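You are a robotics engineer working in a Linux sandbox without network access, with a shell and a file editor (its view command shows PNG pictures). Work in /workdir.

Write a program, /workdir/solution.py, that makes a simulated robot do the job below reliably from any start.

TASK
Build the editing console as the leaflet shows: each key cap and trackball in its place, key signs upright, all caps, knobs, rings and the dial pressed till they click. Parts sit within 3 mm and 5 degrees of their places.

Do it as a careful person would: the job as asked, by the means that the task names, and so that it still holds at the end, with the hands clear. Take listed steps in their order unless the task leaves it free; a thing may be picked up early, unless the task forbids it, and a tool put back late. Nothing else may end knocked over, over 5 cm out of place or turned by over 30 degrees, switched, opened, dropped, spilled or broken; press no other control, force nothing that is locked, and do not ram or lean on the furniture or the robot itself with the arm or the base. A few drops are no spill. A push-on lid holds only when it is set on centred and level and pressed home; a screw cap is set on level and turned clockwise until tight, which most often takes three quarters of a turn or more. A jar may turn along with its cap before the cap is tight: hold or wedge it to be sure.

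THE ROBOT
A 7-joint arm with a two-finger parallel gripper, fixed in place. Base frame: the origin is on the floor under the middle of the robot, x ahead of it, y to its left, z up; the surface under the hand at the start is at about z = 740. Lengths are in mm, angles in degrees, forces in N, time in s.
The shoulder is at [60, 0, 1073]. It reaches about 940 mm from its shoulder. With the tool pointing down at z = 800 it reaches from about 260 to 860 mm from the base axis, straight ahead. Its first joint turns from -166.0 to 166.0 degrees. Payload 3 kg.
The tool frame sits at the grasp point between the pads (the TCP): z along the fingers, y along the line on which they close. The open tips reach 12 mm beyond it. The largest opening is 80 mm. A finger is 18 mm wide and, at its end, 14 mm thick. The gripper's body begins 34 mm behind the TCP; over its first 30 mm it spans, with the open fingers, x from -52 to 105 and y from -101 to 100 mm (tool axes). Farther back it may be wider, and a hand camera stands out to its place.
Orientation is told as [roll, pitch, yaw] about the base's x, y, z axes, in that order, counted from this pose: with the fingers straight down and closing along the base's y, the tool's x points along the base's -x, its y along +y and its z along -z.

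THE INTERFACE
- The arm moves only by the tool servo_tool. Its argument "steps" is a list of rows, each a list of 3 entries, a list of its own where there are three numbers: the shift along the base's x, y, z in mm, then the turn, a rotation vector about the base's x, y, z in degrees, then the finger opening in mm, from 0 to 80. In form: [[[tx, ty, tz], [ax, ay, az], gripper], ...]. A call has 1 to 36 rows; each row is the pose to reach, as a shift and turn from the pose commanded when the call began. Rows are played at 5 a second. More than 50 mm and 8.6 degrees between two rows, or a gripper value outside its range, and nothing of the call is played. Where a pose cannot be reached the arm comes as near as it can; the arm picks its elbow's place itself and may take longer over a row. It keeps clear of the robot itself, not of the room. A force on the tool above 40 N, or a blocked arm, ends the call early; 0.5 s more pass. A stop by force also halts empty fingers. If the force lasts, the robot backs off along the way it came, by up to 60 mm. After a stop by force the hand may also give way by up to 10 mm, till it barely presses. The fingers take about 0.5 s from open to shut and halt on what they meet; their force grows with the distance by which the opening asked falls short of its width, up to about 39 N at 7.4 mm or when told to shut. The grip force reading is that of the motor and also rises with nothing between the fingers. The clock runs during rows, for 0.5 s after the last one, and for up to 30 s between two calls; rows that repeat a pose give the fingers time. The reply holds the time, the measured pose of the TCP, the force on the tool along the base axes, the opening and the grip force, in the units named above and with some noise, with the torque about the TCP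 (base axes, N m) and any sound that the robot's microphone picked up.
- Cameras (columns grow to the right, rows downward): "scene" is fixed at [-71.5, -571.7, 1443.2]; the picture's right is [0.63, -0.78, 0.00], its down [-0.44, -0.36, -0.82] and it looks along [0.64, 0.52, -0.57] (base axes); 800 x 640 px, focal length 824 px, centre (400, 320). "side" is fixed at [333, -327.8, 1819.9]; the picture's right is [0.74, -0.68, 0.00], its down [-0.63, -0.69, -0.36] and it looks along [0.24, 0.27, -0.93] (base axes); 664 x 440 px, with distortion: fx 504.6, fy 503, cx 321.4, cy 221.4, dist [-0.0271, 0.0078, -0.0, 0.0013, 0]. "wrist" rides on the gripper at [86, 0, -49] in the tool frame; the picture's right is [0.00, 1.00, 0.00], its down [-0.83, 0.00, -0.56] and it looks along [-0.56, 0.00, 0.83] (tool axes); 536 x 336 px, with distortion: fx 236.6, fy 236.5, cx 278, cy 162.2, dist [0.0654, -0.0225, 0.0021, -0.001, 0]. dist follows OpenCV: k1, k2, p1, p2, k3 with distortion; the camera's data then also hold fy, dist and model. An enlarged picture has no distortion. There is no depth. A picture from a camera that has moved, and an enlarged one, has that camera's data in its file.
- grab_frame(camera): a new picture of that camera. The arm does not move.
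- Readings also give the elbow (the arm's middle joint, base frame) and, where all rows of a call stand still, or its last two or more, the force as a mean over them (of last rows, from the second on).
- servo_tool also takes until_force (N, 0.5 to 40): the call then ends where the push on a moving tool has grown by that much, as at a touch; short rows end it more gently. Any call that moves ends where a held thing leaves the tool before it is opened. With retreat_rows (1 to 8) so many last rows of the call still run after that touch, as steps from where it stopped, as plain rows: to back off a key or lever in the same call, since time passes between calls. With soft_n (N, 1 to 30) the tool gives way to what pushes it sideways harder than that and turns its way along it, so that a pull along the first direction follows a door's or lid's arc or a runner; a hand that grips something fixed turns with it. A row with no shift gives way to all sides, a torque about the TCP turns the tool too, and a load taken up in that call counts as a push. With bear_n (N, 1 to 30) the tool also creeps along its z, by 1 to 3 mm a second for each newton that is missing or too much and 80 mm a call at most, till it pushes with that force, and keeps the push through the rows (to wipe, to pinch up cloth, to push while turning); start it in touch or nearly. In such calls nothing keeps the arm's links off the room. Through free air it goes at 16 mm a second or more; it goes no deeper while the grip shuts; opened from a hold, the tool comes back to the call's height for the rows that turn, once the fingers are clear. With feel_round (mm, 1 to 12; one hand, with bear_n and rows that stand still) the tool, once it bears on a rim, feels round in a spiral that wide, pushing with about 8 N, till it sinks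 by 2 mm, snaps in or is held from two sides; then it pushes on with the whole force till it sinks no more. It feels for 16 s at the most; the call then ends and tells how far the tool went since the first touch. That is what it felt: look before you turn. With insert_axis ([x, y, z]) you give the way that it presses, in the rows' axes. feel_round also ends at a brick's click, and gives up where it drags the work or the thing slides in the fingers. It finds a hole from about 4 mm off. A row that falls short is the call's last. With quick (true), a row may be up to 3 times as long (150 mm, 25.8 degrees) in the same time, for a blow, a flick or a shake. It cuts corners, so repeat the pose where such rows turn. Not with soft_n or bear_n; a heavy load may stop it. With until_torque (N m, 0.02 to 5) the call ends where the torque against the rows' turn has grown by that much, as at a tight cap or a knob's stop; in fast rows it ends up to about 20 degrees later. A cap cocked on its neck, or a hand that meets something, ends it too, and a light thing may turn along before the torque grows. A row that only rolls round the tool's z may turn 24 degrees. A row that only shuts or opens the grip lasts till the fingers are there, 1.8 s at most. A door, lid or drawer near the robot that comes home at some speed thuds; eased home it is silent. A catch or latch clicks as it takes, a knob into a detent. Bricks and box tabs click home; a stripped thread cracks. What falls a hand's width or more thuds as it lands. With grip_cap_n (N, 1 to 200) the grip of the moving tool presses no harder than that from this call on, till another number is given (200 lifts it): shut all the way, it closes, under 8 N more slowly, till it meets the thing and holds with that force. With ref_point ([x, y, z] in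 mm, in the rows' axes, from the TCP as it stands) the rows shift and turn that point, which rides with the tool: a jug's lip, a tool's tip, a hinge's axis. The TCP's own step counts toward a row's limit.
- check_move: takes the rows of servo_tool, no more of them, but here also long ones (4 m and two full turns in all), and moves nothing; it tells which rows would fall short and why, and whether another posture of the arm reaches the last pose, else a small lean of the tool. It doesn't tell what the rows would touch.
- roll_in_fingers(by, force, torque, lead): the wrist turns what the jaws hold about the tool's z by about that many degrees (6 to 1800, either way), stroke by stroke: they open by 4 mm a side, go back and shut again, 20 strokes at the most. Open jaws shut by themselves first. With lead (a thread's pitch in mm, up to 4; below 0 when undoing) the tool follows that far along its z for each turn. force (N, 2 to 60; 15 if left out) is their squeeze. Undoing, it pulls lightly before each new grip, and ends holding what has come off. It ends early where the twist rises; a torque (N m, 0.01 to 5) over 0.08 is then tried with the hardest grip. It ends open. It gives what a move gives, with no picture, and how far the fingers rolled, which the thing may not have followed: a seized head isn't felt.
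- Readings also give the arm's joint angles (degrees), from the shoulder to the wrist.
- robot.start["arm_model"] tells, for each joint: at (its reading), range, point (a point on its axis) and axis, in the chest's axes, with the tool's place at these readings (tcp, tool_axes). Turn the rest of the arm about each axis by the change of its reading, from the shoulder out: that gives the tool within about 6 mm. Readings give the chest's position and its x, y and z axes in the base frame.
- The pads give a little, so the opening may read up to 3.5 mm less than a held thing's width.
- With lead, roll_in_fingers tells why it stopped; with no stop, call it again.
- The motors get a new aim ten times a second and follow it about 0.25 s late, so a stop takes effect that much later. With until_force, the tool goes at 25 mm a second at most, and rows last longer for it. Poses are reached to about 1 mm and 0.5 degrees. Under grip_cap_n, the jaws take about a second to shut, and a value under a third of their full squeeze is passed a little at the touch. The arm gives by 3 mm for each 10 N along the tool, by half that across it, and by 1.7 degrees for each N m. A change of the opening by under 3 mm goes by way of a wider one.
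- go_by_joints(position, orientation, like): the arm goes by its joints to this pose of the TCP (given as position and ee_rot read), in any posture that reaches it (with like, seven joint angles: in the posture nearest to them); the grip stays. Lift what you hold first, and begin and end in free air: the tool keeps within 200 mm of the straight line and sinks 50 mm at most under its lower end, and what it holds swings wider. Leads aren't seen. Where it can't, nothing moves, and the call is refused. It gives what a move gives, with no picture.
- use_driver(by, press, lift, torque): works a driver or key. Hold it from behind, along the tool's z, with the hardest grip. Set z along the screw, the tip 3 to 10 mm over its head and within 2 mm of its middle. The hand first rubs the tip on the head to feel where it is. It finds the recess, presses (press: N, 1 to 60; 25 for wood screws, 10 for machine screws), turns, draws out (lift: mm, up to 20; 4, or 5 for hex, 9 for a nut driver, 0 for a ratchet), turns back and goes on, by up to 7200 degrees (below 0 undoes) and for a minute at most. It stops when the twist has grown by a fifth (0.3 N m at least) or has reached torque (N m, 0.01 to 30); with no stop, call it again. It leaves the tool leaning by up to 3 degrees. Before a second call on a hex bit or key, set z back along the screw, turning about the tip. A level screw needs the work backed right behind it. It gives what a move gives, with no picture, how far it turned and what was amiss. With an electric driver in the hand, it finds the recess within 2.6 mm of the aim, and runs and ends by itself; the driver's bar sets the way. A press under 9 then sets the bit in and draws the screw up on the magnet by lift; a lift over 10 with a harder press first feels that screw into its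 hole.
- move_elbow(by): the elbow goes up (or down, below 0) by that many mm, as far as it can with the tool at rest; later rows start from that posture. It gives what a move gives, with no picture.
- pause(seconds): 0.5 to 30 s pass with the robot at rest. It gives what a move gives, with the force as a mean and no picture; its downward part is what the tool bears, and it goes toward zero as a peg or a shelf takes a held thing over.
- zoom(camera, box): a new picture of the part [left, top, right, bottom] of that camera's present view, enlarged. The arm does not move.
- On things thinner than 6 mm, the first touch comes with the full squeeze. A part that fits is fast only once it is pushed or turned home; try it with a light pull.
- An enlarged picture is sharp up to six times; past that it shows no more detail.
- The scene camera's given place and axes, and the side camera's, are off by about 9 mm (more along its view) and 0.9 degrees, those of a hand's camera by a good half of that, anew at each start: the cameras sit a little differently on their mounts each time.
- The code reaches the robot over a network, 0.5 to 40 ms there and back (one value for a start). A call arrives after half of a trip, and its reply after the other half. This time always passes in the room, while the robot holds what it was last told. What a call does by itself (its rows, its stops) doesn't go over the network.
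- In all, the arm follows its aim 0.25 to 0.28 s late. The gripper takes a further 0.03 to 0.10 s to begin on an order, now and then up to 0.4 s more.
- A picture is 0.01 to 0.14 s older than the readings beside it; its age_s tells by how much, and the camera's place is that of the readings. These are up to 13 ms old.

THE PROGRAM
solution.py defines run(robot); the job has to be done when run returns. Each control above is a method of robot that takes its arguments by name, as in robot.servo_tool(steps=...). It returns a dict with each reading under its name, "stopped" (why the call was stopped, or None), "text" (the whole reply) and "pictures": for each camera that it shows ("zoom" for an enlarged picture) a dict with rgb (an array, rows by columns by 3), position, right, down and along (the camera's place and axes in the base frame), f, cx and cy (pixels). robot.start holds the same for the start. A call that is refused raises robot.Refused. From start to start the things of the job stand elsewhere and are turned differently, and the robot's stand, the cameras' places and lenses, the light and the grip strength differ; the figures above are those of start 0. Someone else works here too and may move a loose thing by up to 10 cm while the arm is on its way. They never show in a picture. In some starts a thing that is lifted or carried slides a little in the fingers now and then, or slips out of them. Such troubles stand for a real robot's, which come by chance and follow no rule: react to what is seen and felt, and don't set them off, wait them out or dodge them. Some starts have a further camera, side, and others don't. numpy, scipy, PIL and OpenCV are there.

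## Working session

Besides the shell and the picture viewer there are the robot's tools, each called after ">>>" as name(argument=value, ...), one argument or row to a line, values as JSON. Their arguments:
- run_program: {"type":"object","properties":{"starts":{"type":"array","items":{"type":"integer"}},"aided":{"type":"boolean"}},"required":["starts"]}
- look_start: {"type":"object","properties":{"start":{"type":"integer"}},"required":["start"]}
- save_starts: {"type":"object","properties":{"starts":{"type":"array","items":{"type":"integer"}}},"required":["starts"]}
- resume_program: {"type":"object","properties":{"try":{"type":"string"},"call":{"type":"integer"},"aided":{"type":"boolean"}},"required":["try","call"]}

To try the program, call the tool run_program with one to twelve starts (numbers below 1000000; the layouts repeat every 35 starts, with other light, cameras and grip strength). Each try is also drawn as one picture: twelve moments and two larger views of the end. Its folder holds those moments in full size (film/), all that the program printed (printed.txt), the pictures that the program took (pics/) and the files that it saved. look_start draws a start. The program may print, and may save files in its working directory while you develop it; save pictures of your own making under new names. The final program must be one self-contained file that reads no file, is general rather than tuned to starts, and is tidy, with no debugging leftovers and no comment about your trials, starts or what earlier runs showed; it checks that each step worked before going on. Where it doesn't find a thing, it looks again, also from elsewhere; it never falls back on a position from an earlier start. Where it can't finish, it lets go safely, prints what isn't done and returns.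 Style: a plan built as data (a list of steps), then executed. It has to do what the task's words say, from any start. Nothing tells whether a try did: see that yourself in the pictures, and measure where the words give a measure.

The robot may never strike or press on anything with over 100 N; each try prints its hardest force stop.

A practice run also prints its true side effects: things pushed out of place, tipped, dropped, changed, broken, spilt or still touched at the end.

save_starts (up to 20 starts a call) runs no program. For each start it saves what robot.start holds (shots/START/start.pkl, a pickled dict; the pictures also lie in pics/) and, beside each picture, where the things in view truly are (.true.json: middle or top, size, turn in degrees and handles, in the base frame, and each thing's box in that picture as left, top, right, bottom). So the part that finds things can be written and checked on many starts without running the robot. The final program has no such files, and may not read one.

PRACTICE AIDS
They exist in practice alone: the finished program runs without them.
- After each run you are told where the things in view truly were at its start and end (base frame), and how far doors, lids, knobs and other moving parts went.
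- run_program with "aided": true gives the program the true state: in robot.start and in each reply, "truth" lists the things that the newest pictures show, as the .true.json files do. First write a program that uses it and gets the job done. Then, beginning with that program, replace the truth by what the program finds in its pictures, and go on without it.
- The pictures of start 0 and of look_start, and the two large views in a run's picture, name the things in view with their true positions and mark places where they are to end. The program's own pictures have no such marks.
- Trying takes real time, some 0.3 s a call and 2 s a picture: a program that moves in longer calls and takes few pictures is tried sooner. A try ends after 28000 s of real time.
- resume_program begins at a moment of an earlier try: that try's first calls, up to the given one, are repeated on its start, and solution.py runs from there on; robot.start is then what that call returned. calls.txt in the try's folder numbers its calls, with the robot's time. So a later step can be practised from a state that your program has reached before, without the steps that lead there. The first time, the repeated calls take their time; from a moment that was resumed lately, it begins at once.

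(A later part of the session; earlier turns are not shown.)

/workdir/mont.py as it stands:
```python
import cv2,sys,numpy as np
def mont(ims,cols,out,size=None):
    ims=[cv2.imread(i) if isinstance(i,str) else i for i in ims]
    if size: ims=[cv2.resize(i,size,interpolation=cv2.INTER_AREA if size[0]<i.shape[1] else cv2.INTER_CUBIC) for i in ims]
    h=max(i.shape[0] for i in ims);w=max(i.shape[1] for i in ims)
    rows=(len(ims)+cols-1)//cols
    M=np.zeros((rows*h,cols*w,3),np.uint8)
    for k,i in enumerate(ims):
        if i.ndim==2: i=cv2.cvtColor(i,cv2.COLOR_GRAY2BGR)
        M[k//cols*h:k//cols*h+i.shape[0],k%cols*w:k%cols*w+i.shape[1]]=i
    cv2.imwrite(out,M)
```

>>> run_program(
  starts=[105,111,116,117,120,124,128,131,135,136,137,138],
)

```text
start 105: the program ran to its end; ended at 718 s after 535 calls; force stops 0; side effects: none; picture: runs/032_start105/film.png
truly, at the start (base frame, mm): black trackball middle [674.0, -368.0, 757.0], turned 80.0 degrees; grey trackball middle [439.0, -234.0, 757.0], turned 13.0 degrees; white trackball middle [672.0, -279.0, 766.0], turned -29.0 degrees; green key cap middle [605.0, 306.0, 755.0], turned 106.0 degrees; red key cap middle [414.0, 336.0, 746.0], turned 108.0 degrees; yellow key cap middle [667.0, 225.0, 755.0], turned 65.0 degrees; blue key cap middle [632.0, 352.0, 755.0], turned 99.0 degrees; purple key cap middle [540.0, 392.0, 750.0], turned -173.0 degrees; brown key cap middle [738.0, 190.0, 755.0], turned 82.0 degrees; orange key cap middle [758.0, 349.0, 755.0], turned 165.0 degrees; white key cap middle [420.0, 116.0, 746.0], turned 67.0 degrees; teal key cap middle [767.0, 97.0, 755.0], turned 152.0 degrees; pink key cap middle [610.0, 228.0, 755.0], turned -44.0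 degrees; silver ball ring middle [591.0, -350.0, 753.0], turned 96.0 degrees; silver ball ring middle [747.0, -281.0, 756.0], turned 139.0 degrees; silver ball ring middle [770.0, -175.0, 756.0], turned -21.0 degrees
truly, at the end (base frame, mm): black trackball middle [564.0, 137.0, 784.0], turned 79.0 degrees; grey trackball middle [564.0, 63.0, 784.0], turned 17.0 degrees; white trackball middle [564.0, -11.0, 784.0], turned -32.0 degrees; green key cap middle [683.0, 155.0, 788.0], turned -90.0 degrees; red key cap middle [683.0, 119.0, 788.0], turned -90.0 degrees; yellow key cap middle [683.0, 83.0, 788.0], turned -90.0 degrees; blue key cap middle [683.0, 47.0, 788.0], turned -90.0 degrees; purple key cap middle [683.0, 11.0, 788.0], turned -90.0 degrees; brown key cap middle [641.0, 155.0, 788.0], turned -91.0 degrees; orange key cap middle [641.0, 119.0, 788.0], turned -89.0 degrees; white key cap middle [641.0, 83.0, 788.0], turned -90.0 degrees; teal key cap middle [641.0, 47.0, 788.0], turned -90.0 degrees; pink key cap middle [641.0, 11.0, 788.0], turned -90.0 degrees; silver ball ring middle [564.0, -11.0, 785.0], turned 95.0 degrees; silver ball ring middle [564.0, 137.0, 785.0], turned 139.0 degrees; silver ball ring middle [564.0, 63.0, 785.0], turned -67.0 degrees
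The console is built.

start 111: the program ran to its end; ended at 1042 s after 789 calls; force stops 0; side effects: none; picture: runs/032_start111/film.png
truly, at the start (base frame, mm): black trackball middle [704.0, -336.0, 766.0], turned -88.0 degrees; grey trackball middle [664.0, -274.0, 766.0], turned 180.0 degrees; white trackball middle [562.0, -19.0, 757.0], turned 82.0 degrees; green key cap middle [695.0, 245.0, 755.0], turned -68.0 degrees; red key cap middle [884.0, 103.0, 755.0], turned 139.0 degrees; yellow key cap middle [828.0, 281.0, 755.0], turned 77.0 degrees; blue key cap middle [658.0, 166.0, 755.0], turned 21.0 degrees; purple key cap middle [595.0, 312.0, 751.0], turned 101.0 degrees; brown key cap middle [634.0, 336.0, 750.0], turned 159.0 degrees; orange key cap middle [875.0, -2.0, 755.0], turned 57.0 degrees; white key cap middle [618.0, 254.0, 755.0], turned 92.0 degrees; teal key cap middle [792.0, 240.0, 755.0], turned 37.0 degrees; pink key cap middle [502.0, 317.0, 746.0], turned -62.0 degrees; silver ball ring middle [652.0, -412.0, 747.0], turned 13.0 degrees; silver ball ring middle [470.0, -213.0, 747.0], turned 59.0 degrees; silver ball ring middle [788.0, -361.0, 756.0], turned 102.0 degrees
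truly, at the end (base frame, mm): black trackball middle [664.0, 87.0, 784.0], turned -84.0 degrees; grey trackball middle [665.0, 12.0, 784.0], turned -177.0 degrees; white trackball middle [666.0, -61.0, 784.0], turned 83.0 degrees; green key cap middle [783.0, 106.0, 788.0], turned -90.0 degrees; red key cap middle [783.0, 70.0, 788.0], turned -90.0 degrees; yellow key cap middle [784.0, 34.0, 788.0], turned -90.0 degrees; blue key cap middle [784.0, -2.0, 788.0], turned -89.0 degrees; purple key cap middle [784.0, -38.0, 788.0], turned -90.0 degrees; brown key cap middle [741.0, 106.0, 788.0], turned -89.0 degrees; orange key cap middle [741.0, 70.0, 788.0], turned -89.0 degrees; white key cap middle [742.0, 34.0, 787.0], turned -90.0 degrees; teal key cap middle [742.0, -2.0, 788.0], turned -91.0 degrees; pink key cap middle [742.0, -38.0, 788.0], turned -89.0 degrees; silver ball ring middle [665.0, 13.0, 785.0], turned 14.0 degrees; silver ball ring middle [593.0, -60.0, 767.0], turned 89.0 degrees; silver ball ring middle [664.0, 87.0, 785.0], turned 101.0 degrees
Stopped: the ball ring was not found. Not fitted: ball ring, shuttle ring, dial.

start 116: the program ran to its end; ended at 696 s after 544 calls; force stops 0; side effects: none; picture: runs/032_start116/film.png
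truly, at the start (base frame, mm): black trackball middle [742.0, 426.0, 757.0], turned 42.0 degrees; grey trackball middle [472.0, 716.0, 766.0], turned -119.0 degrees; white trackball middle [166.0, 478.0, 757.0], turned 39.0 degrees; green key cap middle [228.0, 493.0, 746.0], turned -119.0 degrees; red key cap middle [67.0, 797.0, 755.0], turned 6.0 degrees; yellow key cap middle [123.0, 654.0, 753.0], turned -20.0 degrees; blue key cap middle [143.0, 588.0, 746.0], turned -65.0 degrees; purple key cap middle [134.0, 845.0, 755.0], turned -134.0 degrees; brown key cap middle [376.0, 798.0, 755.0], turned 22.0 degrees; orange key cap middle [115.0, 745.0, 755.0], turned 78.0 degrees; white key cap middle [395.0, 762.0, 755.0], turned 29.0 degrees; teal key cap middle [406.0, 713.0, 755.0], turned 146.0 degrees; pink key cap middle [24.0, 740.0, 750.0], turned -72.0 degrees; silver ball ring middle [556.0, 295.0, 756.0], turned -100.0 degrees; silver ball ring middle [636.0, 361.0, 753.0], turned 95.0 degrees; silver ball ring middle [556.0, 444.0, 756.0], turned 132.0 degrees
truly, at the end (base frame, mm): black trackball middle [234.0, 639.0, 784.0], turned 43.0 degrees; grey trackball middle [286.0, 587.0, 784.0], turned -118.0 degrees; white trackball middle [338.0, 535.0, 784.0], turned 40.0 degrees; green key cap middle [305.0, 736.0, 788.0], turned -45.0 degrees; red key cap middle [330.0, 711.0, 788.0], turned -45.0 degrees; yellow key cap middle [356.0, 685.0, 788.0], turned -45.0 degrees; blue key cap middle [381.0, 660.0, 788.0], turned -45.0 degrees; purple key cap middle [407.0, 634.0, 788.0], turned -45.0 degrees; brown key cap middle [275.0, 706.0, 788.0], turned -45.0 degrees; orange key cap middle [300.0, 681.0, 788.0], turned -45.0 degrees; white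 key cap middle [326.0, 656.0, 788.0], turned -45.0 degrees; teal key cap middle [351.0, 630.0, 788.0], turned -46.0 degrees; pink key cap middle [377.0, 605.0, 788.0], turned -45.0 degrees; silver ball ring middle [286.0, 587.0, 785.0], turned -102.0 degrees; silver ball ring middle [338.0, 535.0, 785.0], turned 96.0 degrees; silver ball ring middle [233.0, 639.0, 785.0], turned 134.0 degrees
The console is built.

start 117: the program ran to its end; ended at 1011 s after 712 calls; force stops 0; side effects: none; picture: runs/032_start117/film.png
truly, at the start (base frame, mm): black trackball middle [551.0, -324.0, 766.0], turned -155.0 degrees; grey trackball middle [447.0, -259.0, 757.0], turned 108.0 degrees; white trackball middle [356.0, -255.0, 757.0], turned -45.0 degrees; green key cap middle [635.0, 203.0, 755.0], turned 123.0 degrees; red key cap middle [770.0, -80.0, 755.0], turned 137.0 degrees; yellow key cap middle [767.0, 66.0, 755.0], turned -8.0 degrees; blue key cap middle [336.0, 155.0, 746.0], turned -22.0 degrees; purple key cap middle [636.0, 288.0, 750.0], turned -3.0 degrees; brown key cap middle [718.0, 197.0, 755.0], turned 81.0 degrees; orange key cap middle [453.0, -31.0, 746.0], turned 65.0 degrees; white key cap middle [571.0, 126.0, 755.0], turned -17.0 degrees; teal key cap middle [429.0, 122.0, 746.0], turned -101.0 degrees; pink key cap middle [492.0, 206.0, 751.0], turned 113.0 degrees; silver ball ring middle [532.0, -445.0, 753.0], turned -143.0 degrees; silver ball ring middle [422.0, -117.0, 747.0], turned 119.0 degrees; silver ball ring middle [752.0, -364.0, 756.0], turned -139.0 degrees
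truly, at the end (base frame, mm): black trackball middle [566.0, 38.0, 784.0], turned -151.0 degrees; grey trackball middle [566.0, -36.0, 784.0], turned 107.0 degrees; white trackball middle [567.0, -109.0, 784.0], turned -46.0 degrees; green key cap middle [685.0, 58.0, 787.0], turned -89.0 degrees; red key cap middle [685.0, 22.0, 788.0], turned -89.0 degrees; yellow key cap middle [685.0, -14.0, 788.0], turned -90.0 degrees; blue key cap middle [686.0, -50.0, 788.0], turned -90.0 degrees; purple key cap middle [686.0, -86.0, 788.0], turned -90.0 degrees; brown key cap middle [643.0, 57.0, 788.0], turned -90.0 degrees; orange key cap middle [643.0, 21.0, 788.0], turned -89.0 degrees; white key cap middle [643.0, -15.0, 788.0], turned -90.0 degrees; teal key cap middle [644.0, -51.0, 788.0], turned -90.0 degrees; pink key cap middle [644.0, -87.0, 788.0], turned -90.0 degrees; silver ball ring middle [567.0, -109.0, 785.0], turned -142.0 degrees; silver ball ring middle [566.0, -35.0, 785.0], turned 60.0 degrees; silver ball ring middle [566.0, 39.0, 785.0], turned -130.0 degrees
The console is built.

start 120: the program ran to its end; ended at 854 s after 622 calls; force stops 0; side effects: none; picture: runs/032_start120/film.png
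truly, at the start (base frame, mm): black trackball middle [695.0, -504.0, 757.0], turned -41.0 degrees; grey trackball middle [454.0, -318.0, 757.0], turned -112.0 degrees; white trackball middle [466.0, -101.0, 757.0], turned -96.0 degrees; green key cap middle [599.0, 58.0, 755.0], turned -99.0 degrees; red key cap middle [451.0, 188.0, 746.0], turned -13.0 degrees; yellow key cap middle [488.0, 92.0, 750.0], turned 153.0 degrees; blue key cap middle [689.0, 84.0, 755.0], turned -165.0 degrees; purple key cap middle [915.0, 224.0, 746.0], turned -121.0 degrees; brown key cap middle [439.0, 86.0, 746.0], turned 102.0 degrees; orange key cap middle [589.0, 209.0, 755.0], turned 53.0 degrees; white key cap middle [785.0, -58.0, 755.0], turned -150.0 degrees; teal key cap middle [755.0, 5.0, 755.0], turned 66.0 degrees; pink key cap middle [456.0, 31.0, 746.0], turned 119.0 degrees; silver ball ring middle [376.0, -320.0, 747.0], turned 1.0 degrees; silver ball ring middle [579.0, -493.0, 754.0], turned -87.0 degrees; silver ball ring middle [741.0, -395.0, 756.0], turned -76.0 degrees
truly, at the end (base frame, mm): black trackball middle [567.0, -13.0, 784.0], turned -42.0 degrees; grey trackball middle [568.0, -87.0, 784.0], turned -113.0 degrees; white trackball middle [568.0, -161.0, 784.0], turned -96.0 degrees; green key cap middle [686.0, 6.0, 788.0], turned -90.0 degrees; red key cap middle [686.0, -30.0, 788.0], turned -90.0 degrees; yellow key cap middle [686.0, -66.0, 788.0], turned -90.0 degrees; blue key cap middle [687.0, -102.0, 788.0], turned -90.0 degrees; purple key cap middle [687.0, -138.0, 788.0], turned -89.0 degrees; brown key cap middle [644.0, 5.0, 788.0], turned -90.0 degrees; orange key cap middle [644.0, -31.0, 788.0], turned -90.0 degrees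; white key cap middle [644.0, -67.0, 788.0], turned -90.0 degrees; teal key cap middle [645.0, -103.0, 788.0], turned -90.0 degrees; pink key cap middle [645.0, -139.0, 788.0], turned -90.0 degrees; silver ball ring middle [567.0, -87.0, 785.0], turned 0.0 degrees; silver ball ring middle [568.0, -161.0, 785.0], turned -86.0 degrees; silver ball ring middle [567.0, -13.0, 785.0], turned -80.0 degrees
The console is built.

start 124: the program ran to its end; ended at 743 s after 564 calls; force stops 0; side effects: none; picture: runs/032_start124/film.png
truly, at the start (base frame, mm): black trackball middle [435.0, -72.0, 757.0], turned 90.0 degrees; grey trackball middle [760.0, -507.0, 757.0], turned -105.0 degrees; white trackball middle [455.0, -518.0, 757.0], turned 165.0 degrees; green key cap middle [800.0, -174.0, 754.0], turned 124.0 degrees; red key cap middle [538.0, 238.0, 750.0], turned -160.0 degrees; yellow key cap middle [508.0, 88.0, 755.0], turned -93.0 degrees; blue key cap middle [701.0, 148.0, 755.0], turned 97.0 degrees; purple key cap middle [698.0, 193.0, 755.0], turned 15.0 degrees; brown key cap middle [773.0, -107.0, 755.0], turned 81.0 degrees; orange key cap middle [351.0, 113.0, 746.0], turned -129.0 degrees; white key cap middle [750.0, 41.0, 755.0], turned -6.0 degrees; teal key cap middle [659.0, 191.0, 755.0], turned 153.0 degrees; pink key cap middle [743.0, -7.0, 755.0], turned 163.0 degrees; silver ball ring middle [647.0, -499.0, 753.0], turned 154.0 degrees; silver ball ring middle [354.0, -309.0, 747.0], turned 57.0 degrees; silver ball ring middle [740.0, -430.0, 756.0], turned -90.0 degrees
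truly, at the end (base frame, mm): black trackball middle [567.0, -13.0, 784.0], turned 88.0 degrees; grey trackball middle [568.0, -87.0, 784.0], turned -110.0 degrees; white trackball middle [568.0, -161.0, 784.0], turned 167.0 degrees; green key cap middle [686.0, 5.0, 788.0], turned -90.0 degrees; red key cap middle [686.0, -31.0, 788.0], turned -90.0 degrees; yellow key cap middle [686.0, -67.0, 788.0], turned -90.0 degrees; blue key cap middle [686.0, -103.0, 788.0], turned -90.0 degrees; purple key cap middle [686.0, -139.0, 788.0], turned -90.0 degrees; brown key cap middle [644.0, 5.0, 788.0], turned -90.0 degrees; orange key cap middle [644.0, -31.0, 788.0], turned -90.0 degrees; white key cap middle [644.0, -67.0, 788.0], turned -90.0 degrees; teal key cap middle [644.0, -103.0, 788.0], turned -90.0 degrees; pink key cap middle [644.0, -139.0, 788.0], turned -90.0 degrees; silver ball ring middle [567.0, -161.0, 785.0], turned 155.0 degrees; silver ball ring middle [567.0, -87.0, 785.0], turned 50.0 degrees; silver ball ring middle [567.0, -13.0, 785.0], turned -90.0 degrees
The console is built.

start 128: the program ran to its end; ended at 637 s after 483 calls; force stops 0; side effects: none; picture: runs/032_start128/film.png
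truly, at the start (base frame, mm): black trackball middle [432.0, -311.0, 757.0], turned -150.0 degrees; grey trackball middle [737.0, -381.0, 766.0], turned -24.0 degrees; white trackball middle [428.0, -433.0, 757.0], turned -115.0 degrees; green key cap middle [562.0, 235.0, 750.0], turned -147.0 degrees; red key cap middle [453.0, -193.0, 746.0], turned -23.0 degrees; yellow key cap middle [663.0, 149.0, 755.0], turned 10.0 degrees; blue key cap middle [468.0, -5.0, 746.0], turned 47.0 degrees; purple key cap middle [509.0, 229.0, 751.0], turned 93.0 degrees; brown key cap middle [573.0, 68.0, 755.0], turned 3.0 degrees; orange key cap middle [469.0, 38.0, 746.0], turned 75.0 degrees; white key cap middle [585.0, 120.0, 755.0], turned -75.0 degrees; teal key cap middle [743.0, -154.0, 755.0], turned -31.0 degrees; pink key cap middle [672.0, 205.0, 755.0], turned -179.0 degrees; silver ball ring middle [561.0, -467.0, 756.0], turned -176.0 degrees; silver ball ring middle [645.0, -430.0, 756.0], turned -90.0 degrees; silver ball ring middle [750.0, -464.0, 756.0], turned 29.0 degrees
truly, at the end (base frame, mm): black trackball middle [568.0, -13.0, 784.0], turned -150.0 degrees; grey trackball middle [568.0, -87.0, 784.0], turned -21.0 degrees; white trackball middle [568.0, -161.0, 784.0], turned -113.0 degrees; green key cap middle [686.0, 5.0, 788.0], turned -90.0 degrees; red key cap middle [686.0, -31.0, 788.0], turned -89.0 degrees; yellow key cap middle [686.0, -67.0, 788.0], turned -90.0 degrees; blue key cap middle [686.0, -103.0, 788.0], turned -90.0 degrees; purple key cap middle [686.0, -139.0, 788.0], turned -91.0 degrees; brown key cap middle [644.0, 5.0, 788.0], turned -90.0 degrees; orange key cap middle [644.0, -31.0, 788.0], turned -90.0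 degrees; white key cap middle [644.0, -67.0, 788.0], turned -90.0 degrees; teal key cap middle [644.0, -103.0, 788.0], turned -90.0 degrees; pink key cap middle [644.0, -139.0, 788.0], turned -90.0 degrees; silver ball ring middle [567.0, -13.0, 785.0], turned -176.0 degrees; silver ball ring middle [568.0, -161.0, 785.0], turned -92.0 degrees; silver ball ring middle [567.0, -87.0, 785.0], turned 29.0 degrees
The console is built.

start 131: the program ran to its end; ended at 823 s after 650 calls; force stops 0; side effects: none; picture: runs/032_start131/film.png
truly, at the start (base frame, mm): black trackball middle [750.0, -234.0, 766.0], turned 86.0 degrees; grey trackball middle [871.0, -185.0, 766.0], turned -177.0 degrees; white trackball middle [545.0, -121.0, 757.0], turned -156.0 degrees; green key cap middle [674.0, 299.0, 755.0], turned -137.0 degrees; red key cap middle [867.0, 14.0, 755.0], turned -108.0 degrees; yellow key cap middle [661.0, 163.0, 755.0], turned -155.0 degrees; blue key cap middle [581.0, -63.0, 746.0], turned -158.0 degrees; purple key cap middle [887.0, 76.0, 755.0], turned 157.0 degrees; brown key cap middle [560.0, 155.0, 746.0], turned 11.0 degrees; orange key cap middle [583.0, 237.0, 750.0], turned -111.0 degrees; white key cap middle [526.0, 11.0, 746.0], turned -81.0 degrees; teal key cap middle [661.0, 212.0, 755.0], turned 154.0 degrees; pink key cap middle [539.0, 84.0, 746.0], turned -95.0 degrees; silver ball ring middle [597.0, -373.0, 753.0], turned -64.0 degrees; silver ball ring middle [748.0, -428.0, 747.0], turned -96.0 degrees; silver ball ring middle [852.0, -376.0, 756.0], turned -97.0 degrees
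truly, at the end (base frame, mm): black trackball middle [664.0, 87.0, 784.0], turned 85.0 degrees; grey trackball middle [665.0, 13.0, 784.0], turned -174.0 degrees; white trackball middle [665.0, -60.0, 784.0], turned -155.0 degrees; green key cap middle [783.0, 106.0, 788.0], turned -90.0 degrees; red key cap middle [783.0, 70.0, 788.0], turned -89.0 degrees; yellow key cap middle [784.0, 34.0, 788.0], turned -90.0 degrees; blue key cap middle [784.0, -2.0, 788.0], turned -89.0 degrees; purple key cap middle [784.0, -38.0, 788.0], turned -90.0 degrees; brown key cap middle [741.0, 106.0, 788.0], turned -90.0 degrees; orange key cap middle [741.0, 70.0, 788.0], turned -90.0 degrees; white key cap middle [742.0, 34.0, 788.0], turned -90.0 degrees; teal key cap middle [742.0, -2.0, 787.0], turned -90.0 degrees; pink key cap middle [742.0, -38.0, 788.0], turned -89.0 degrees; silver ball ring middle [664.0, 87.0, 785.0], turned -63.0 degrees; silver ball ring middle [665.0, 13.0, 785.0], turned -96.0 degrees; silver ball ring middle [665.0, -61.0, 785.0], turned -178.0 degrees
The console is built.

start 135: the program ran to its end; ended at 643 s after 499 calls; force stops 1, the hardest at 40 N; side effects: none; picture: runs/032_start135/film.png
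truly, at the start (base frame, mm): black trackball middle [583.0, -237.0, 766.0], turned 76.0 degrees; grey trackball middle [660.0, -222.0, 766.0], turned 178.0 degrees; white trackball middle [450.0, -230.0, 757.0], turned 161.0 degrees; green key cap middle [737.0, -50.0, 755.0], turned 12.0 degrees; red key cap middle [496.0, 305.0, 752.0], turned 65.0 degrees; yellow key cap middle [781.0, 58.0, 755.0], turned -87.0 degrees; blue key cap middle [651.0, 218.0, 755.0], turned -167.0 degrees; purple key cap middle [723.0, 165.0, 755.0], turned -134.0 degrees; brown key cap middle [749.0, 118.0, 755.0], turned 117.0 degrees; orange key cap middle [800.0, -58.0, 753.0], turned -119.0 degrees; white key cap middle [691.0, 221.0, 755.0], turned -162.0 degrees; teal key cap middle [489.0, 245.0, 750.0], turned 72.0 degrees; pink key cap middle [543.0, 175.0, 755.0], turned 9.0 degrees; silver ball ring middle [622.0, -363.0, 756.0], turned 75.0 degrees; silver ball ring middle [401.0, -332.0, 747.0], turned 48.0 degrees; silver ball ring middle [710.0, -297.0, 756.0], turned -97.0 degrees
truly, at the end (base frame, mm): black trackball middle [571.0, 88.0, 784.0], turned 76.0 degrees; grey trackball middle [570.0, 14.0, 784.0], turned 178.0 degrees; white trackball middle [570.0, -60.0, 784.0], turned 159.0 degrees; green key cap middle [689.0, 105.0, 788.0], turned -91.0 degrees; red key cap middle [689.0, 69.0, 788.0], turned -90.0 degrees; yellow key cap middle [689.0, 33.0, 788.0], turned -90.0 degrees; blue key cap middle [689.0, -3.0, 788.0], turned -91.0 degrees; purple key cap middle [688.0, -39.0, 788.0], turned -92.0 degrees; brown key cap middle [647.0, 106.0, 788.0], turned -90.0 degrees; orange key cap middle [647.0, 70.0, 788.0], turned -90.0 degrees; white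 key cap middle [647.0, 34.0, 788.0], turned -90.0 degrees; teal key cap middle [647.0, -2.0, 788.0], turned -91.0 degrees; pink key cap middle [646.0, -38.0, 788.0], turned -91.0 degrees; silver ball ring middle [570.0, 14.0, 785.0], turned 104.0 degrees; silver ball ring middle [569.0, -60.0, 785.0], turned 46.0 degrees; silver ball ring middle [570.0, 88.0, 785.0], turned -99.0 degrees
The console is built.

start 136: the program ran to its end; ended at 671 s after 541 calls; force stops 0; side effects: none; picture: runs/032_start136/film.png
truly, at the start (base frame, mm): black trackball middle [851.0, 118.0, 757.0], turned -38.0 degrees; grey trackball middle [767.0, 25.0, 757.0], turned 133.0 degrees; white trackball middle [427.0, 258.0, 757.0], turned 134.0 degrees; green key cap middle [380.0, 489.0, 755.0], turned 27.0 degrees; red key cap middle [339.0, 440.0, 754.0], turned 88.0 degrees; yellow key cap middle [419.0, 717.0, 755.0], turned 68.0 degrees; blue key cap middle [576.0, 602.0, 755.0], turned 9.0 degrees; purple key cap middle [375.0, 623.0, 755.0], turned 169.0 degrees; brown key cap middle [378.0, 569.0, 755.0], turned 139.0 degrees; orange key cap middle [694.0, 479.0, 755.0], turned 101.0 degrees; white key cap middle [607.0, 504.0, 755.0], turned 43.0 degrees; teal key cap middle [421.0, 511.0, 755.0], turned 115.0 degrees; pink key cap middle [451.0, 622.0, 755.0], turned 0.0 degrees; silver ball ring middle [737.0, 143.0, 756.0], turned -121.0 degrees; silver ball ring middle [917.0, 180.0, 747.0], turned 135.0 degrees; silver ball ring middle [863.0, 255.0, 756.0], turned -45.0 degrees
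truly, at the end (base frame, mm): black trackball middle [445.0, 422.0, 784.0], turned -31.0 degrees; grey trackball middle [497.0, 369.0, 784.0], turned 134.0 degrees; white trackball middle [549.0, 317.0, 784.0], turned 128.0 degrees; green key cap middle [517.0, 518.0, 788.0], turned -46.0 degrees; red key cap middle [542.0, 493.0, 788.0], turned -44.0 degrees; yellow key cap middle [567.0, 467.0, 788.0], turned -45.0 degrees; blue key cap middle [593.0, 442.0, 788.0], turned -45.0 degrees; purple key cap middle [618.0, 416.0, 787.0], turned -44.0 degrees; brown key cap middle [487.0, 489.0, 787.0], turned -45.0 degrees; orange key cap middle [512.0, 463.0, 788.0], turned -45.0 degrees; white key cap middle [538.0, 438.0, 788.0], turned -45.0 degrees; teal key cap middle [563.0, 412.0, 788.0], turned -45.0 degrees; pink key cap middle [588.0, 387.0, 788.0], turned -45.0 degrees; silver ball ring middle [445.0, 422.0, 785.0], turned -118.0 degrees; silver ball ring middle [549.0, 317.0, 785.0], turned 75.0 degrees; silver ball ring middle [497.0, 369.0, 785.0], turned -61.0 degrees
The console is built.

start 137: the program ran to its end; ended at 751 s after 555 calls; force stops 0; side effects: none; picture: runs/032_start137/film.png
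truly, at the start (base frame, mm): black trackball middle [455.0, -167.0, 757.0], turned 136.0 degrees; grey trackball middle [472.0, -77.0, 757.0], turned -78.0 degrees; white trackball middle [692.0, -251.0, 766.0], turned -131.0 degrees; green key cap middle [485.0, 311.0, 746.0], turned 49.0 degrees; red key cap middle [480.0, -19.0, 746.0], turned -86.0 degrees; yellow key cap middle [878.0, 326.0, 746.0], turned 65.0 degrees; blue key cap middle [487.0, 211.0, 746.0], turned 108.0 degrees; purple key cap middle [824.0, 137.0, 755.0], turned -14.0 degrees; brown key cap middle [806.0, 272.0, 755.0], turned -77.0 degrees; orange key cap middle [489.0, 161.0, 746.0], turned 97.0 degrees; white key cap middle [611.0, 281.0, 755.0], turned -80.0 degrees; teal key cap middle [763.0, 287.0, 755.0], turned 5.0 degrees; pink key cap middle [625.0, 187.0, 755.0], turned -8.0 degrees; silver ball ring middle [594.0, -395.0, 753.0], turned 91.0 degrees; silver ball ring middle [437.0, -344.0, 747.0], turned -8.0 degrees; silver ball ring middle [821.0, -349.0, 756.0], turned 15.0 degrees
truly, at the end (base frame, mm): black trackball middle [618.0, 87.0, 784.0], turned 138.0 degrees; grey trackball middle [618.0, 13.0, 784.0], turned -76.0 degrees; white trackball middle [618.0, -61.0, 784.0], turned -130.0 degrees; green key cap middle [737.0, 105.0, 788.0], turned -90.0 degrees; red key cap middle [737.0, 69.0, 788.0], turned -90.0 degrees; yellow key cap middle [737.0, 33.0, 788.0], turned -90.0 degrees; blue key cap middle [737.0, -3.0, 788.0], turned -90.0 degrees; purple key cap middle [737.0, -39.0, 788.0], turned -90.0 degrees; brown key cap middle [695.0, 105.0, 788.0], turned -90.0 degrees; orange key cap middle [695.0, 69.0, 788.0], turned -90.0 degrees; white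 key cap middle [695.0, 33.0, 788.0], turned -90.0 degrees; teal key cap middle [695.0, -3.0, 788.0], turned -90.0 degrees; pink key cap middle [695.0, -39.0, 788.0], turned -91.0 degrees; silver ball ring middle [618.0, -61.0, 785.0], turned 89.0 degrees; silver ball ring middle [618.0, 87.0, 785.0], turned -8.0 degrees; silver ball ring middle [618.0, 13.0, 785.0], turned 13.0 degrees
The console is built.

start 138: the program ran to its end; ended at 613 s after 485 calls; force stops 0; side effects: none; picture: runs/032_start138/film.png
truly, at the start (base frame, mm): black trackball middle [127.0, -731.0, 757.0], turned -52.0 degrees; grey trackball middle [262.0, -464.0, 757.0], turned -70.0 degrees; white trackball middle [209.0, -785.0, 757.0], turned -165.0 degrees; green key cap middle [625.0, -380.0, 755.0], turned -82.0 degrees; red key cap middle [680.0, -502.0, 755.0], turned -78.0 degrees; yellow key cap middle [758.0, -349.0, 755.0], turned 140.0 degrees; blue key cap middle [419.0, -209.0, 746.0], turned -98.0 degrees; purple key cap middle [422.0, -278.0, 746.0], turned -101.0 degrees; brown key cap middle [640.0, -210.0, 755.0], turned 142.0 degrees; orange key cap middle [607.0, -179.0, 755.0], turned -55.0 degrees; white key cap middle [577.0, -341.0, 755.0], turned -81.0 degrees; teal key cap middle [606.0, -540.0, 755.0], turned 169.0 degrees; pink key cap middle [334.0, -346.0, 746.0], turned 115.0 degrees; silver ball ring middle [191.0, -697.0, 756.0], turned 43.0 degrees; silver ball ring middle [258.0, -725.0, 756.0], turned -135.0 degrees; silver ball ring middle [375.0, -774.0, 756.0], turned -19.0 degrees
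truly, at the end (base frame, mm): black trackball middle [498.0, -375.0, 784.0], turned -52.0 degrees; grey trackball middle [446.0, -428.0, 784.0], turned -71.0 degrees; white trackball middle [394.0, -480.0, 784.0], turned -165.0 degrees; green key cap middle [595.0, -446.0, 788.0], turned -135.0 degrees; red key cap middle [570.0, -472.0, 788.0], turned -135.0 degrees; yellow key cap middle [544.0, -497.0, 788.0], turned -135.0 degrees; blue key cap middle [519.0, -523.0, 788.0], turned -135.0 degrees; purple key cap middle [494.0, -548.0, 788.0], turned -134.0 degrees; brown key cap middle [565.0, -417.0, 788.0], turned -136.0 degrees; orange key cap middle [540.0, -442.0, 788.0], turned -135.0 degrees; white key cap middle [515.0, -468.0, 788.0], turned -135.0 degrees; teal key cap middle [489.0, -493.0, 788.0], turned -135.0 degrees; pink key cap middle [464.0, -519.0, 788.0], turned -135.0 degrees; silver ball ring middle [498.0, -375.0, 785.0], turned 43.0 degrees; silver ball ring middle [446.0, -427.0, 785.0], turned -136.0 degrees; silver ball ring middle [394.0, -480.0, 785.0], turned -34.0 degrees
The console is built.
```

View /workdir/runs/032_start111/film.png

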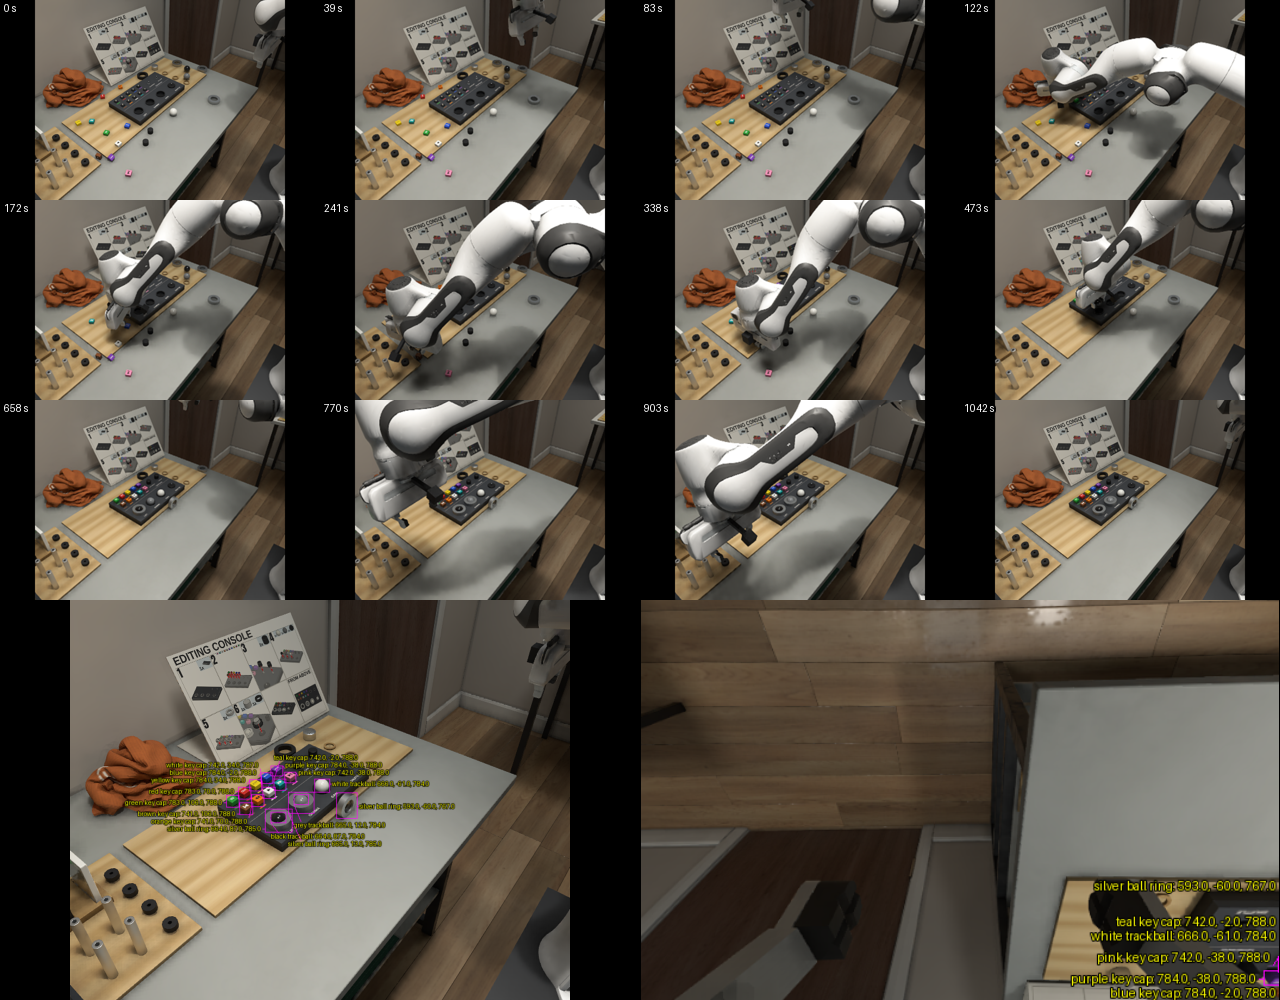

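```bash
cd /workdir; ls runs/032_start111/pics | wc -l; ls runs/032_start111/pics | grep png | tail -130 | tr '\n' ' '; cat dv.py
```

```text
534
511_zoom.png 514_zoom.png 517_zoom.png 520_zoom.png 522_zoom.png 524_zoom.png 526_zoom.png 529_zoom.png 531_zoom.png 533_zoom.png 535_zoom.png 539_zoom.png 542_zoom.png 545_zoom.png 548_zoom.png 551_zoom.png 555_zoom.png 558_zoom.png 560_zoom.png 564_zoom.png 569_zoom.png 578_zoom.png 580_zoom.png 583_zoom.png 585_zoom.png 587_zoom.png 589_zoom.png 591_zoom.png 593_zoom.png 595_zoom.png 598_zoom.png 600_zoom.png 602_zoom.png 604_zoom.png 606_zoom.png 608_zoom.png 610_zoom.png 613_zoom.png 616_zoom.png 618_zoom.png 620_zoom.png 622_zoom.png 624_zoom.png 626_zoom.png 628_zoom.png 630_zoom.png 633_zoom.png 637_zoom.png 640_zoom.png 643_zoom.png 647_zoom.png 649_zoom.png 652_zoom.png 655_zoom.png 658_zoom.png 661_zoom.png 664_zoom.png 667_zoom.png 670_zoom.png 673_zoom.png 675_zoom.png 677_zoom.png 680_zoom.png 682_zoom.png 684_zoom.png 686_zoom.png 689_zoom.png 691_zoom.png 693_zoom.png 695_zoom.png 697_zoom.png 699_zoom.png 701_zoom.png 703_zoom.png 705_zoom.png 708_zoom.png 710_zoom.png 712_zoom.png 714_zoom.png 716_zoom.png 719_zoom.png 721_zoom.png 723_zoom.png 725_zoom.png 727_zoom.png 729_zoom.png 731_zoom.png 734_zoom.png 737_zoom.png 740_zoom.png 742_zoom.png 744_zoom.png 746_zoom.png 748_zoom.png 750_zoom.png 752_zoom.png 754_zoom.png 758_zoom.png 760_zoom.png 762_zoom.png 764_zoom.png 766_zoom.png 770_zoom.png 774_zoom.png 777_zoom.png 779_zoom.png 781_zoom.png 783_zoom.png 786_zoom.png 790_zoom.png 794_zoom.png 797_zoom.png 799_zoom.png 803_zoom.png 805_zoom.png 807_zoom.png 810_zoom.png 813_zoom.png 816_zoom.png 818_zoom.png 821_zoom.png 824_zoom.png 827_zoom.png 830_zoom.png 833_zoom.png 836_zoom.png 838_zoom.png 840_zoom.png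 842_zoom.png 844_zoom.png from lib import *
import lib,glob,json
from mont import mont
def V(p): return View(p,p['pose'],getattr(lib,'SCREENS',()))
def draw(view,items,zoom=1,crop=None):
    im=cv2.resize(view.rgb.astype(np.uint8)[...,::-1],None,fx=zoom,fy=zoom,interpolation=cv2.INTER_CUBIC)
    for it in items:
        sh,pose=it[:2]
        for u,v in seen_outline(sh,pose,view,2)[1]: cv2.circle(im,(int(round((u+.5)*zoom-.5)),int(round((v+.5)*zoom-.5))),1,(0,255,0),-1)
        if len(it)>2:
            u,v=(view.project(pose[:3,3])*zoom).clip(-999,9999).astype(int); cv2.putText(im,it[2],(u+12,v-12),0,.45,(0,255,255),1)
    if crop is not None:
        P,h=crop; u,v=view.project(P)*zoom; h=int(h*view.scale(P)*zoom); im=cv2.resize(cv2.getRectSubPix(im,(2*h,2*h),(float(u),float(v))),(250,250),interpolation=cv2.INTER_AREA)
    return im
def truth(s,frame):
    th={}
    for f in glob.glob(f'shots/{s%35}/pics/*.true.json'):
        for t in json.load(open(f))['things']: th[(t['name'],tuple(t['centre']))]=t
    return [(t['name'],apply(inverse(frame),t['centre']),wrapped(t['yaw']-heading(frame[:,0])),t['tilt']) for t in th.values()]
def V(p): return View(p,p['pose'],list(p.get('screens',[]))+lib.SCREENS)
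def show(run,idx,out='v/k.png',size=300,outline=True):
    K=pickle.load(open(f'runs/{run}/kept.pkl','rb')); ims=[]
    for i in idx:
        n,kind,what,vs=K[i]
        for p in vs:
            v=V(p)
            if isinstance(what,tuple) and len(what)==3 and isinstance(what[2],str):
                sh=PART_SHAPES[what[0]]; im=draw(v,[(sh,what[1])] if outline else [],2); u,w=v.project(what[1][:3,3])*2; h=int((sh.span+10)*v.scale(what[1][:3,3])*2)
                im=cv2.resize(cv2.getRectSubPix(im,(2*h,2*h),(float(u),float(w))),(size,size),interpolation=cv2.INTER_AREA)
            else: im=cv2.resize(draw(v,[]),(size,size))
            cv2.putText(im,f'#{i} {kind}',(4,14),0,.45,(0,255,255),1); ims.append(im)
    cols=min(len(ims),1500//size)
    while len(ims)%cols: ims.append(np.zeros_like(ims[0]))
    cv2.imwrite(out,np.vstack([np.hstack(ims[i:i+cols]) for i in range(0,len(ims),cols)]))
def VH(p): return View(p,p['pose'],[(a,np.array((9.5,10.2,26.5))) for a,b in p['screens']])
def held(run):
    K=pickle.load(open(f'runs/{run}/kept.pkl','rb'))
    for i,(n,k,w,vs) in enumerate(K):
        if k=='held': yield i,Thing(PART_SHAPES[w[0]],w[1],name=w[2]),VH(vs[0])
import re
def joints(run):
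    out=[]
    for l in open(f'runs/{run}/log.txt'):
        m=re.match(r'\[(\d+)\]\s+> (\w+).* t ([\d.]+) (\[[^]]*\]) (\[[^]]*\]).* q (\[[^]]*\])',l)
        if m: out.append([int(m[1]),*eval(m[4]),*eval(m[5]),*eval(m[6])])
    return np.array(out)
```

```bash
cd /workdir && awk '$2>560 && $2<680' runs/032_start111/calls.txt | awk '{printf "%s:%s:%s ", $1,$2,substr($4,1,2)}'; echo; cat runs/032_start111/pics/535_zoom.json | head -c 700; python3 - <<'E'
import cv2,numpy as np,glob
fs=sorted(glob.glob('runs/032_start111/pics/*_zoom.png'))
fs=[f for f in fs if 529<=int(f.split('/')[-1][:3])<=600]
ims=[]
for f in fs[:24]:
    im=cv2.imread(f); s=250/max(im.shape[:2]); im=cv2.resize(im,None,fx=s,fy=s,interpolation=cv2.INTER_AREA); o=np.zeros((200,250,3),np.uint8); im=im[:200,:250]; o[:im.shape[0],:im.shape[1]]=im
    cv2.putText(o,f.split('/')[-1][:3],(4,14),0,.5,(0,255,255),1); ims.append(o)
cv2.imwrite('v/k.png',np.vstack([np.hstack(ims[i:i+6]) for i in range(0,24,6)]))
E
```

```text
432:560.6:mo 433:560.6:zo 434:562.2:se 435:563.0:mo 436:563.0:zo 437:565.0:se 438:566.0:se 439:566.0:zo 440:567.9:se 441:569.4:se 442:572.3:se 443:573.2:se 444:575.2:se 445:575.2:zo 446:577.9:se 447:578.7:mo 448:578.7:zo 449:588.6:se 450:589.4:mo 451:589.4:zo 452:591.4:se 453:591.4:zo 454:594.9:se 455:594.9:zo 456:597.0:se 457:597.0:zo 458:605.2:se 459:605.2:zo 460:607.1:se 461:607.1:zo 462:615.7:se 463:615.7:zo 464:617.8:se 465:617.8:zo 466:622.7:se 467:622.8:zo 468:622.8:ch 469:624.4:se 470:624.4:zo 471:624.5:ch 472:627.0:se 473:627.0:zo 474:629.0:se 475:629.0:zo 476:636.0:se 477:636.0:zo 478:638.0:se 479:638.0:zo 480:644.5:se 481:645.3:mo 482:645.4:zo 483:647.3:se 484:647.3:zo 485:651.5:se 486:651.5:zo 487:653.2:se 488:653.2:zo 489:657.9:ch 490:660.4:se 491:660.4:zo 492:660.4:ch 493:662.3:se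 494:662.4:zo 495:664.7:ch 496:665.6:se 497:665.6:zo 498:665.6:ch 499:667.6:se 500:667.6:zo 501:670.0:ch 502:673.1:se 503:673.1:zo 504:673.1:ch 505:675.1:se 506:675.9:mo 507:675.9:zo 508:678.4:ch 
{"position": [637.2, -370.6, 1127.9], "right": [-0.0029, 1.0, 0.0035], "down": [0.7451, -0.0002, 0.667], "along": [0.667, 0.0045, -0.7451], "f": 565.4, "cx": 175.5, "cy": 289.1, "age_s": 0.051}
```

View /workdir/v/k.png

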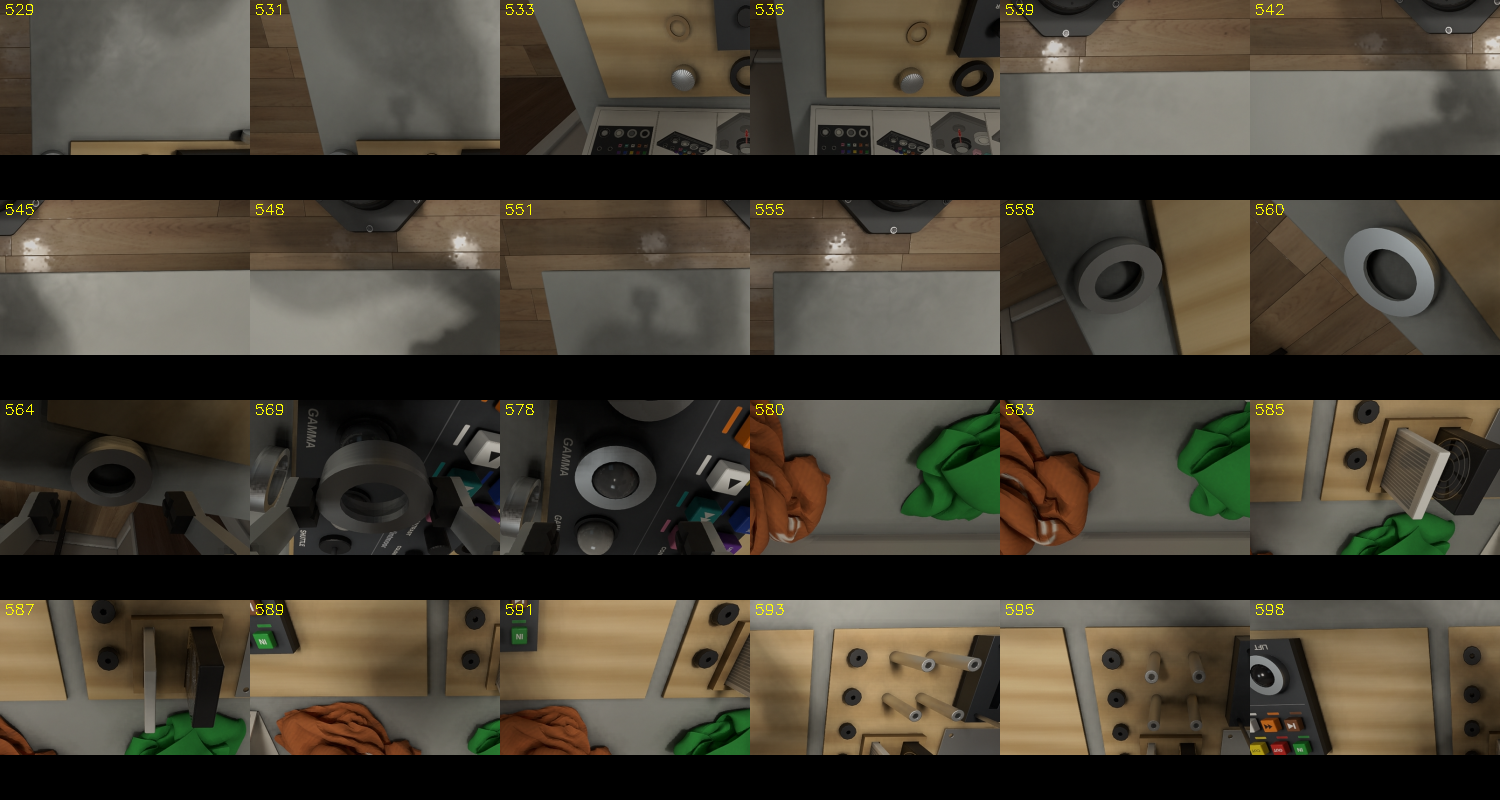

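```bash
cd /workdir && cat > pm.py <<'E'
import cv2,numpy as np,glob,sys
run,a,b=sys.argv[1],int(sys.argv[2]),int(sys.argv[3])
fs=sorted(glob.glob(f'runs/{run}/pics/*_zoom.png'))
fs=[f for f in fs if a<=int(f.split('/')[-1][:3])<=b][:30]
ims=[]
for f in fs:
    im=cv2.imread(f); s=250/max(im.shape[:2]); im=cv2.resize(im,None,fx=s,fy=s,interpolation=cv2.INTER_AREA); o=np.zeros((160,250,3),np.uint8); im=im[:160,:250]; o[:im.shape[0],:im.shape[1]]=im
    cv2.putText(o,f.split('/')[-1][:3],(4,14),0,.5,(0,255,255),1); ims.append(o)
while len(ims)%6: ims.append(ims[0]*0)
cv2.imwrite('v/k.png',np.vstack([np.hstack(ims[i:i+6]) for i in range(0,len(ims),6)]))
E
python3 pm.py 032_start111 455 528
```

```text
(no output)
```

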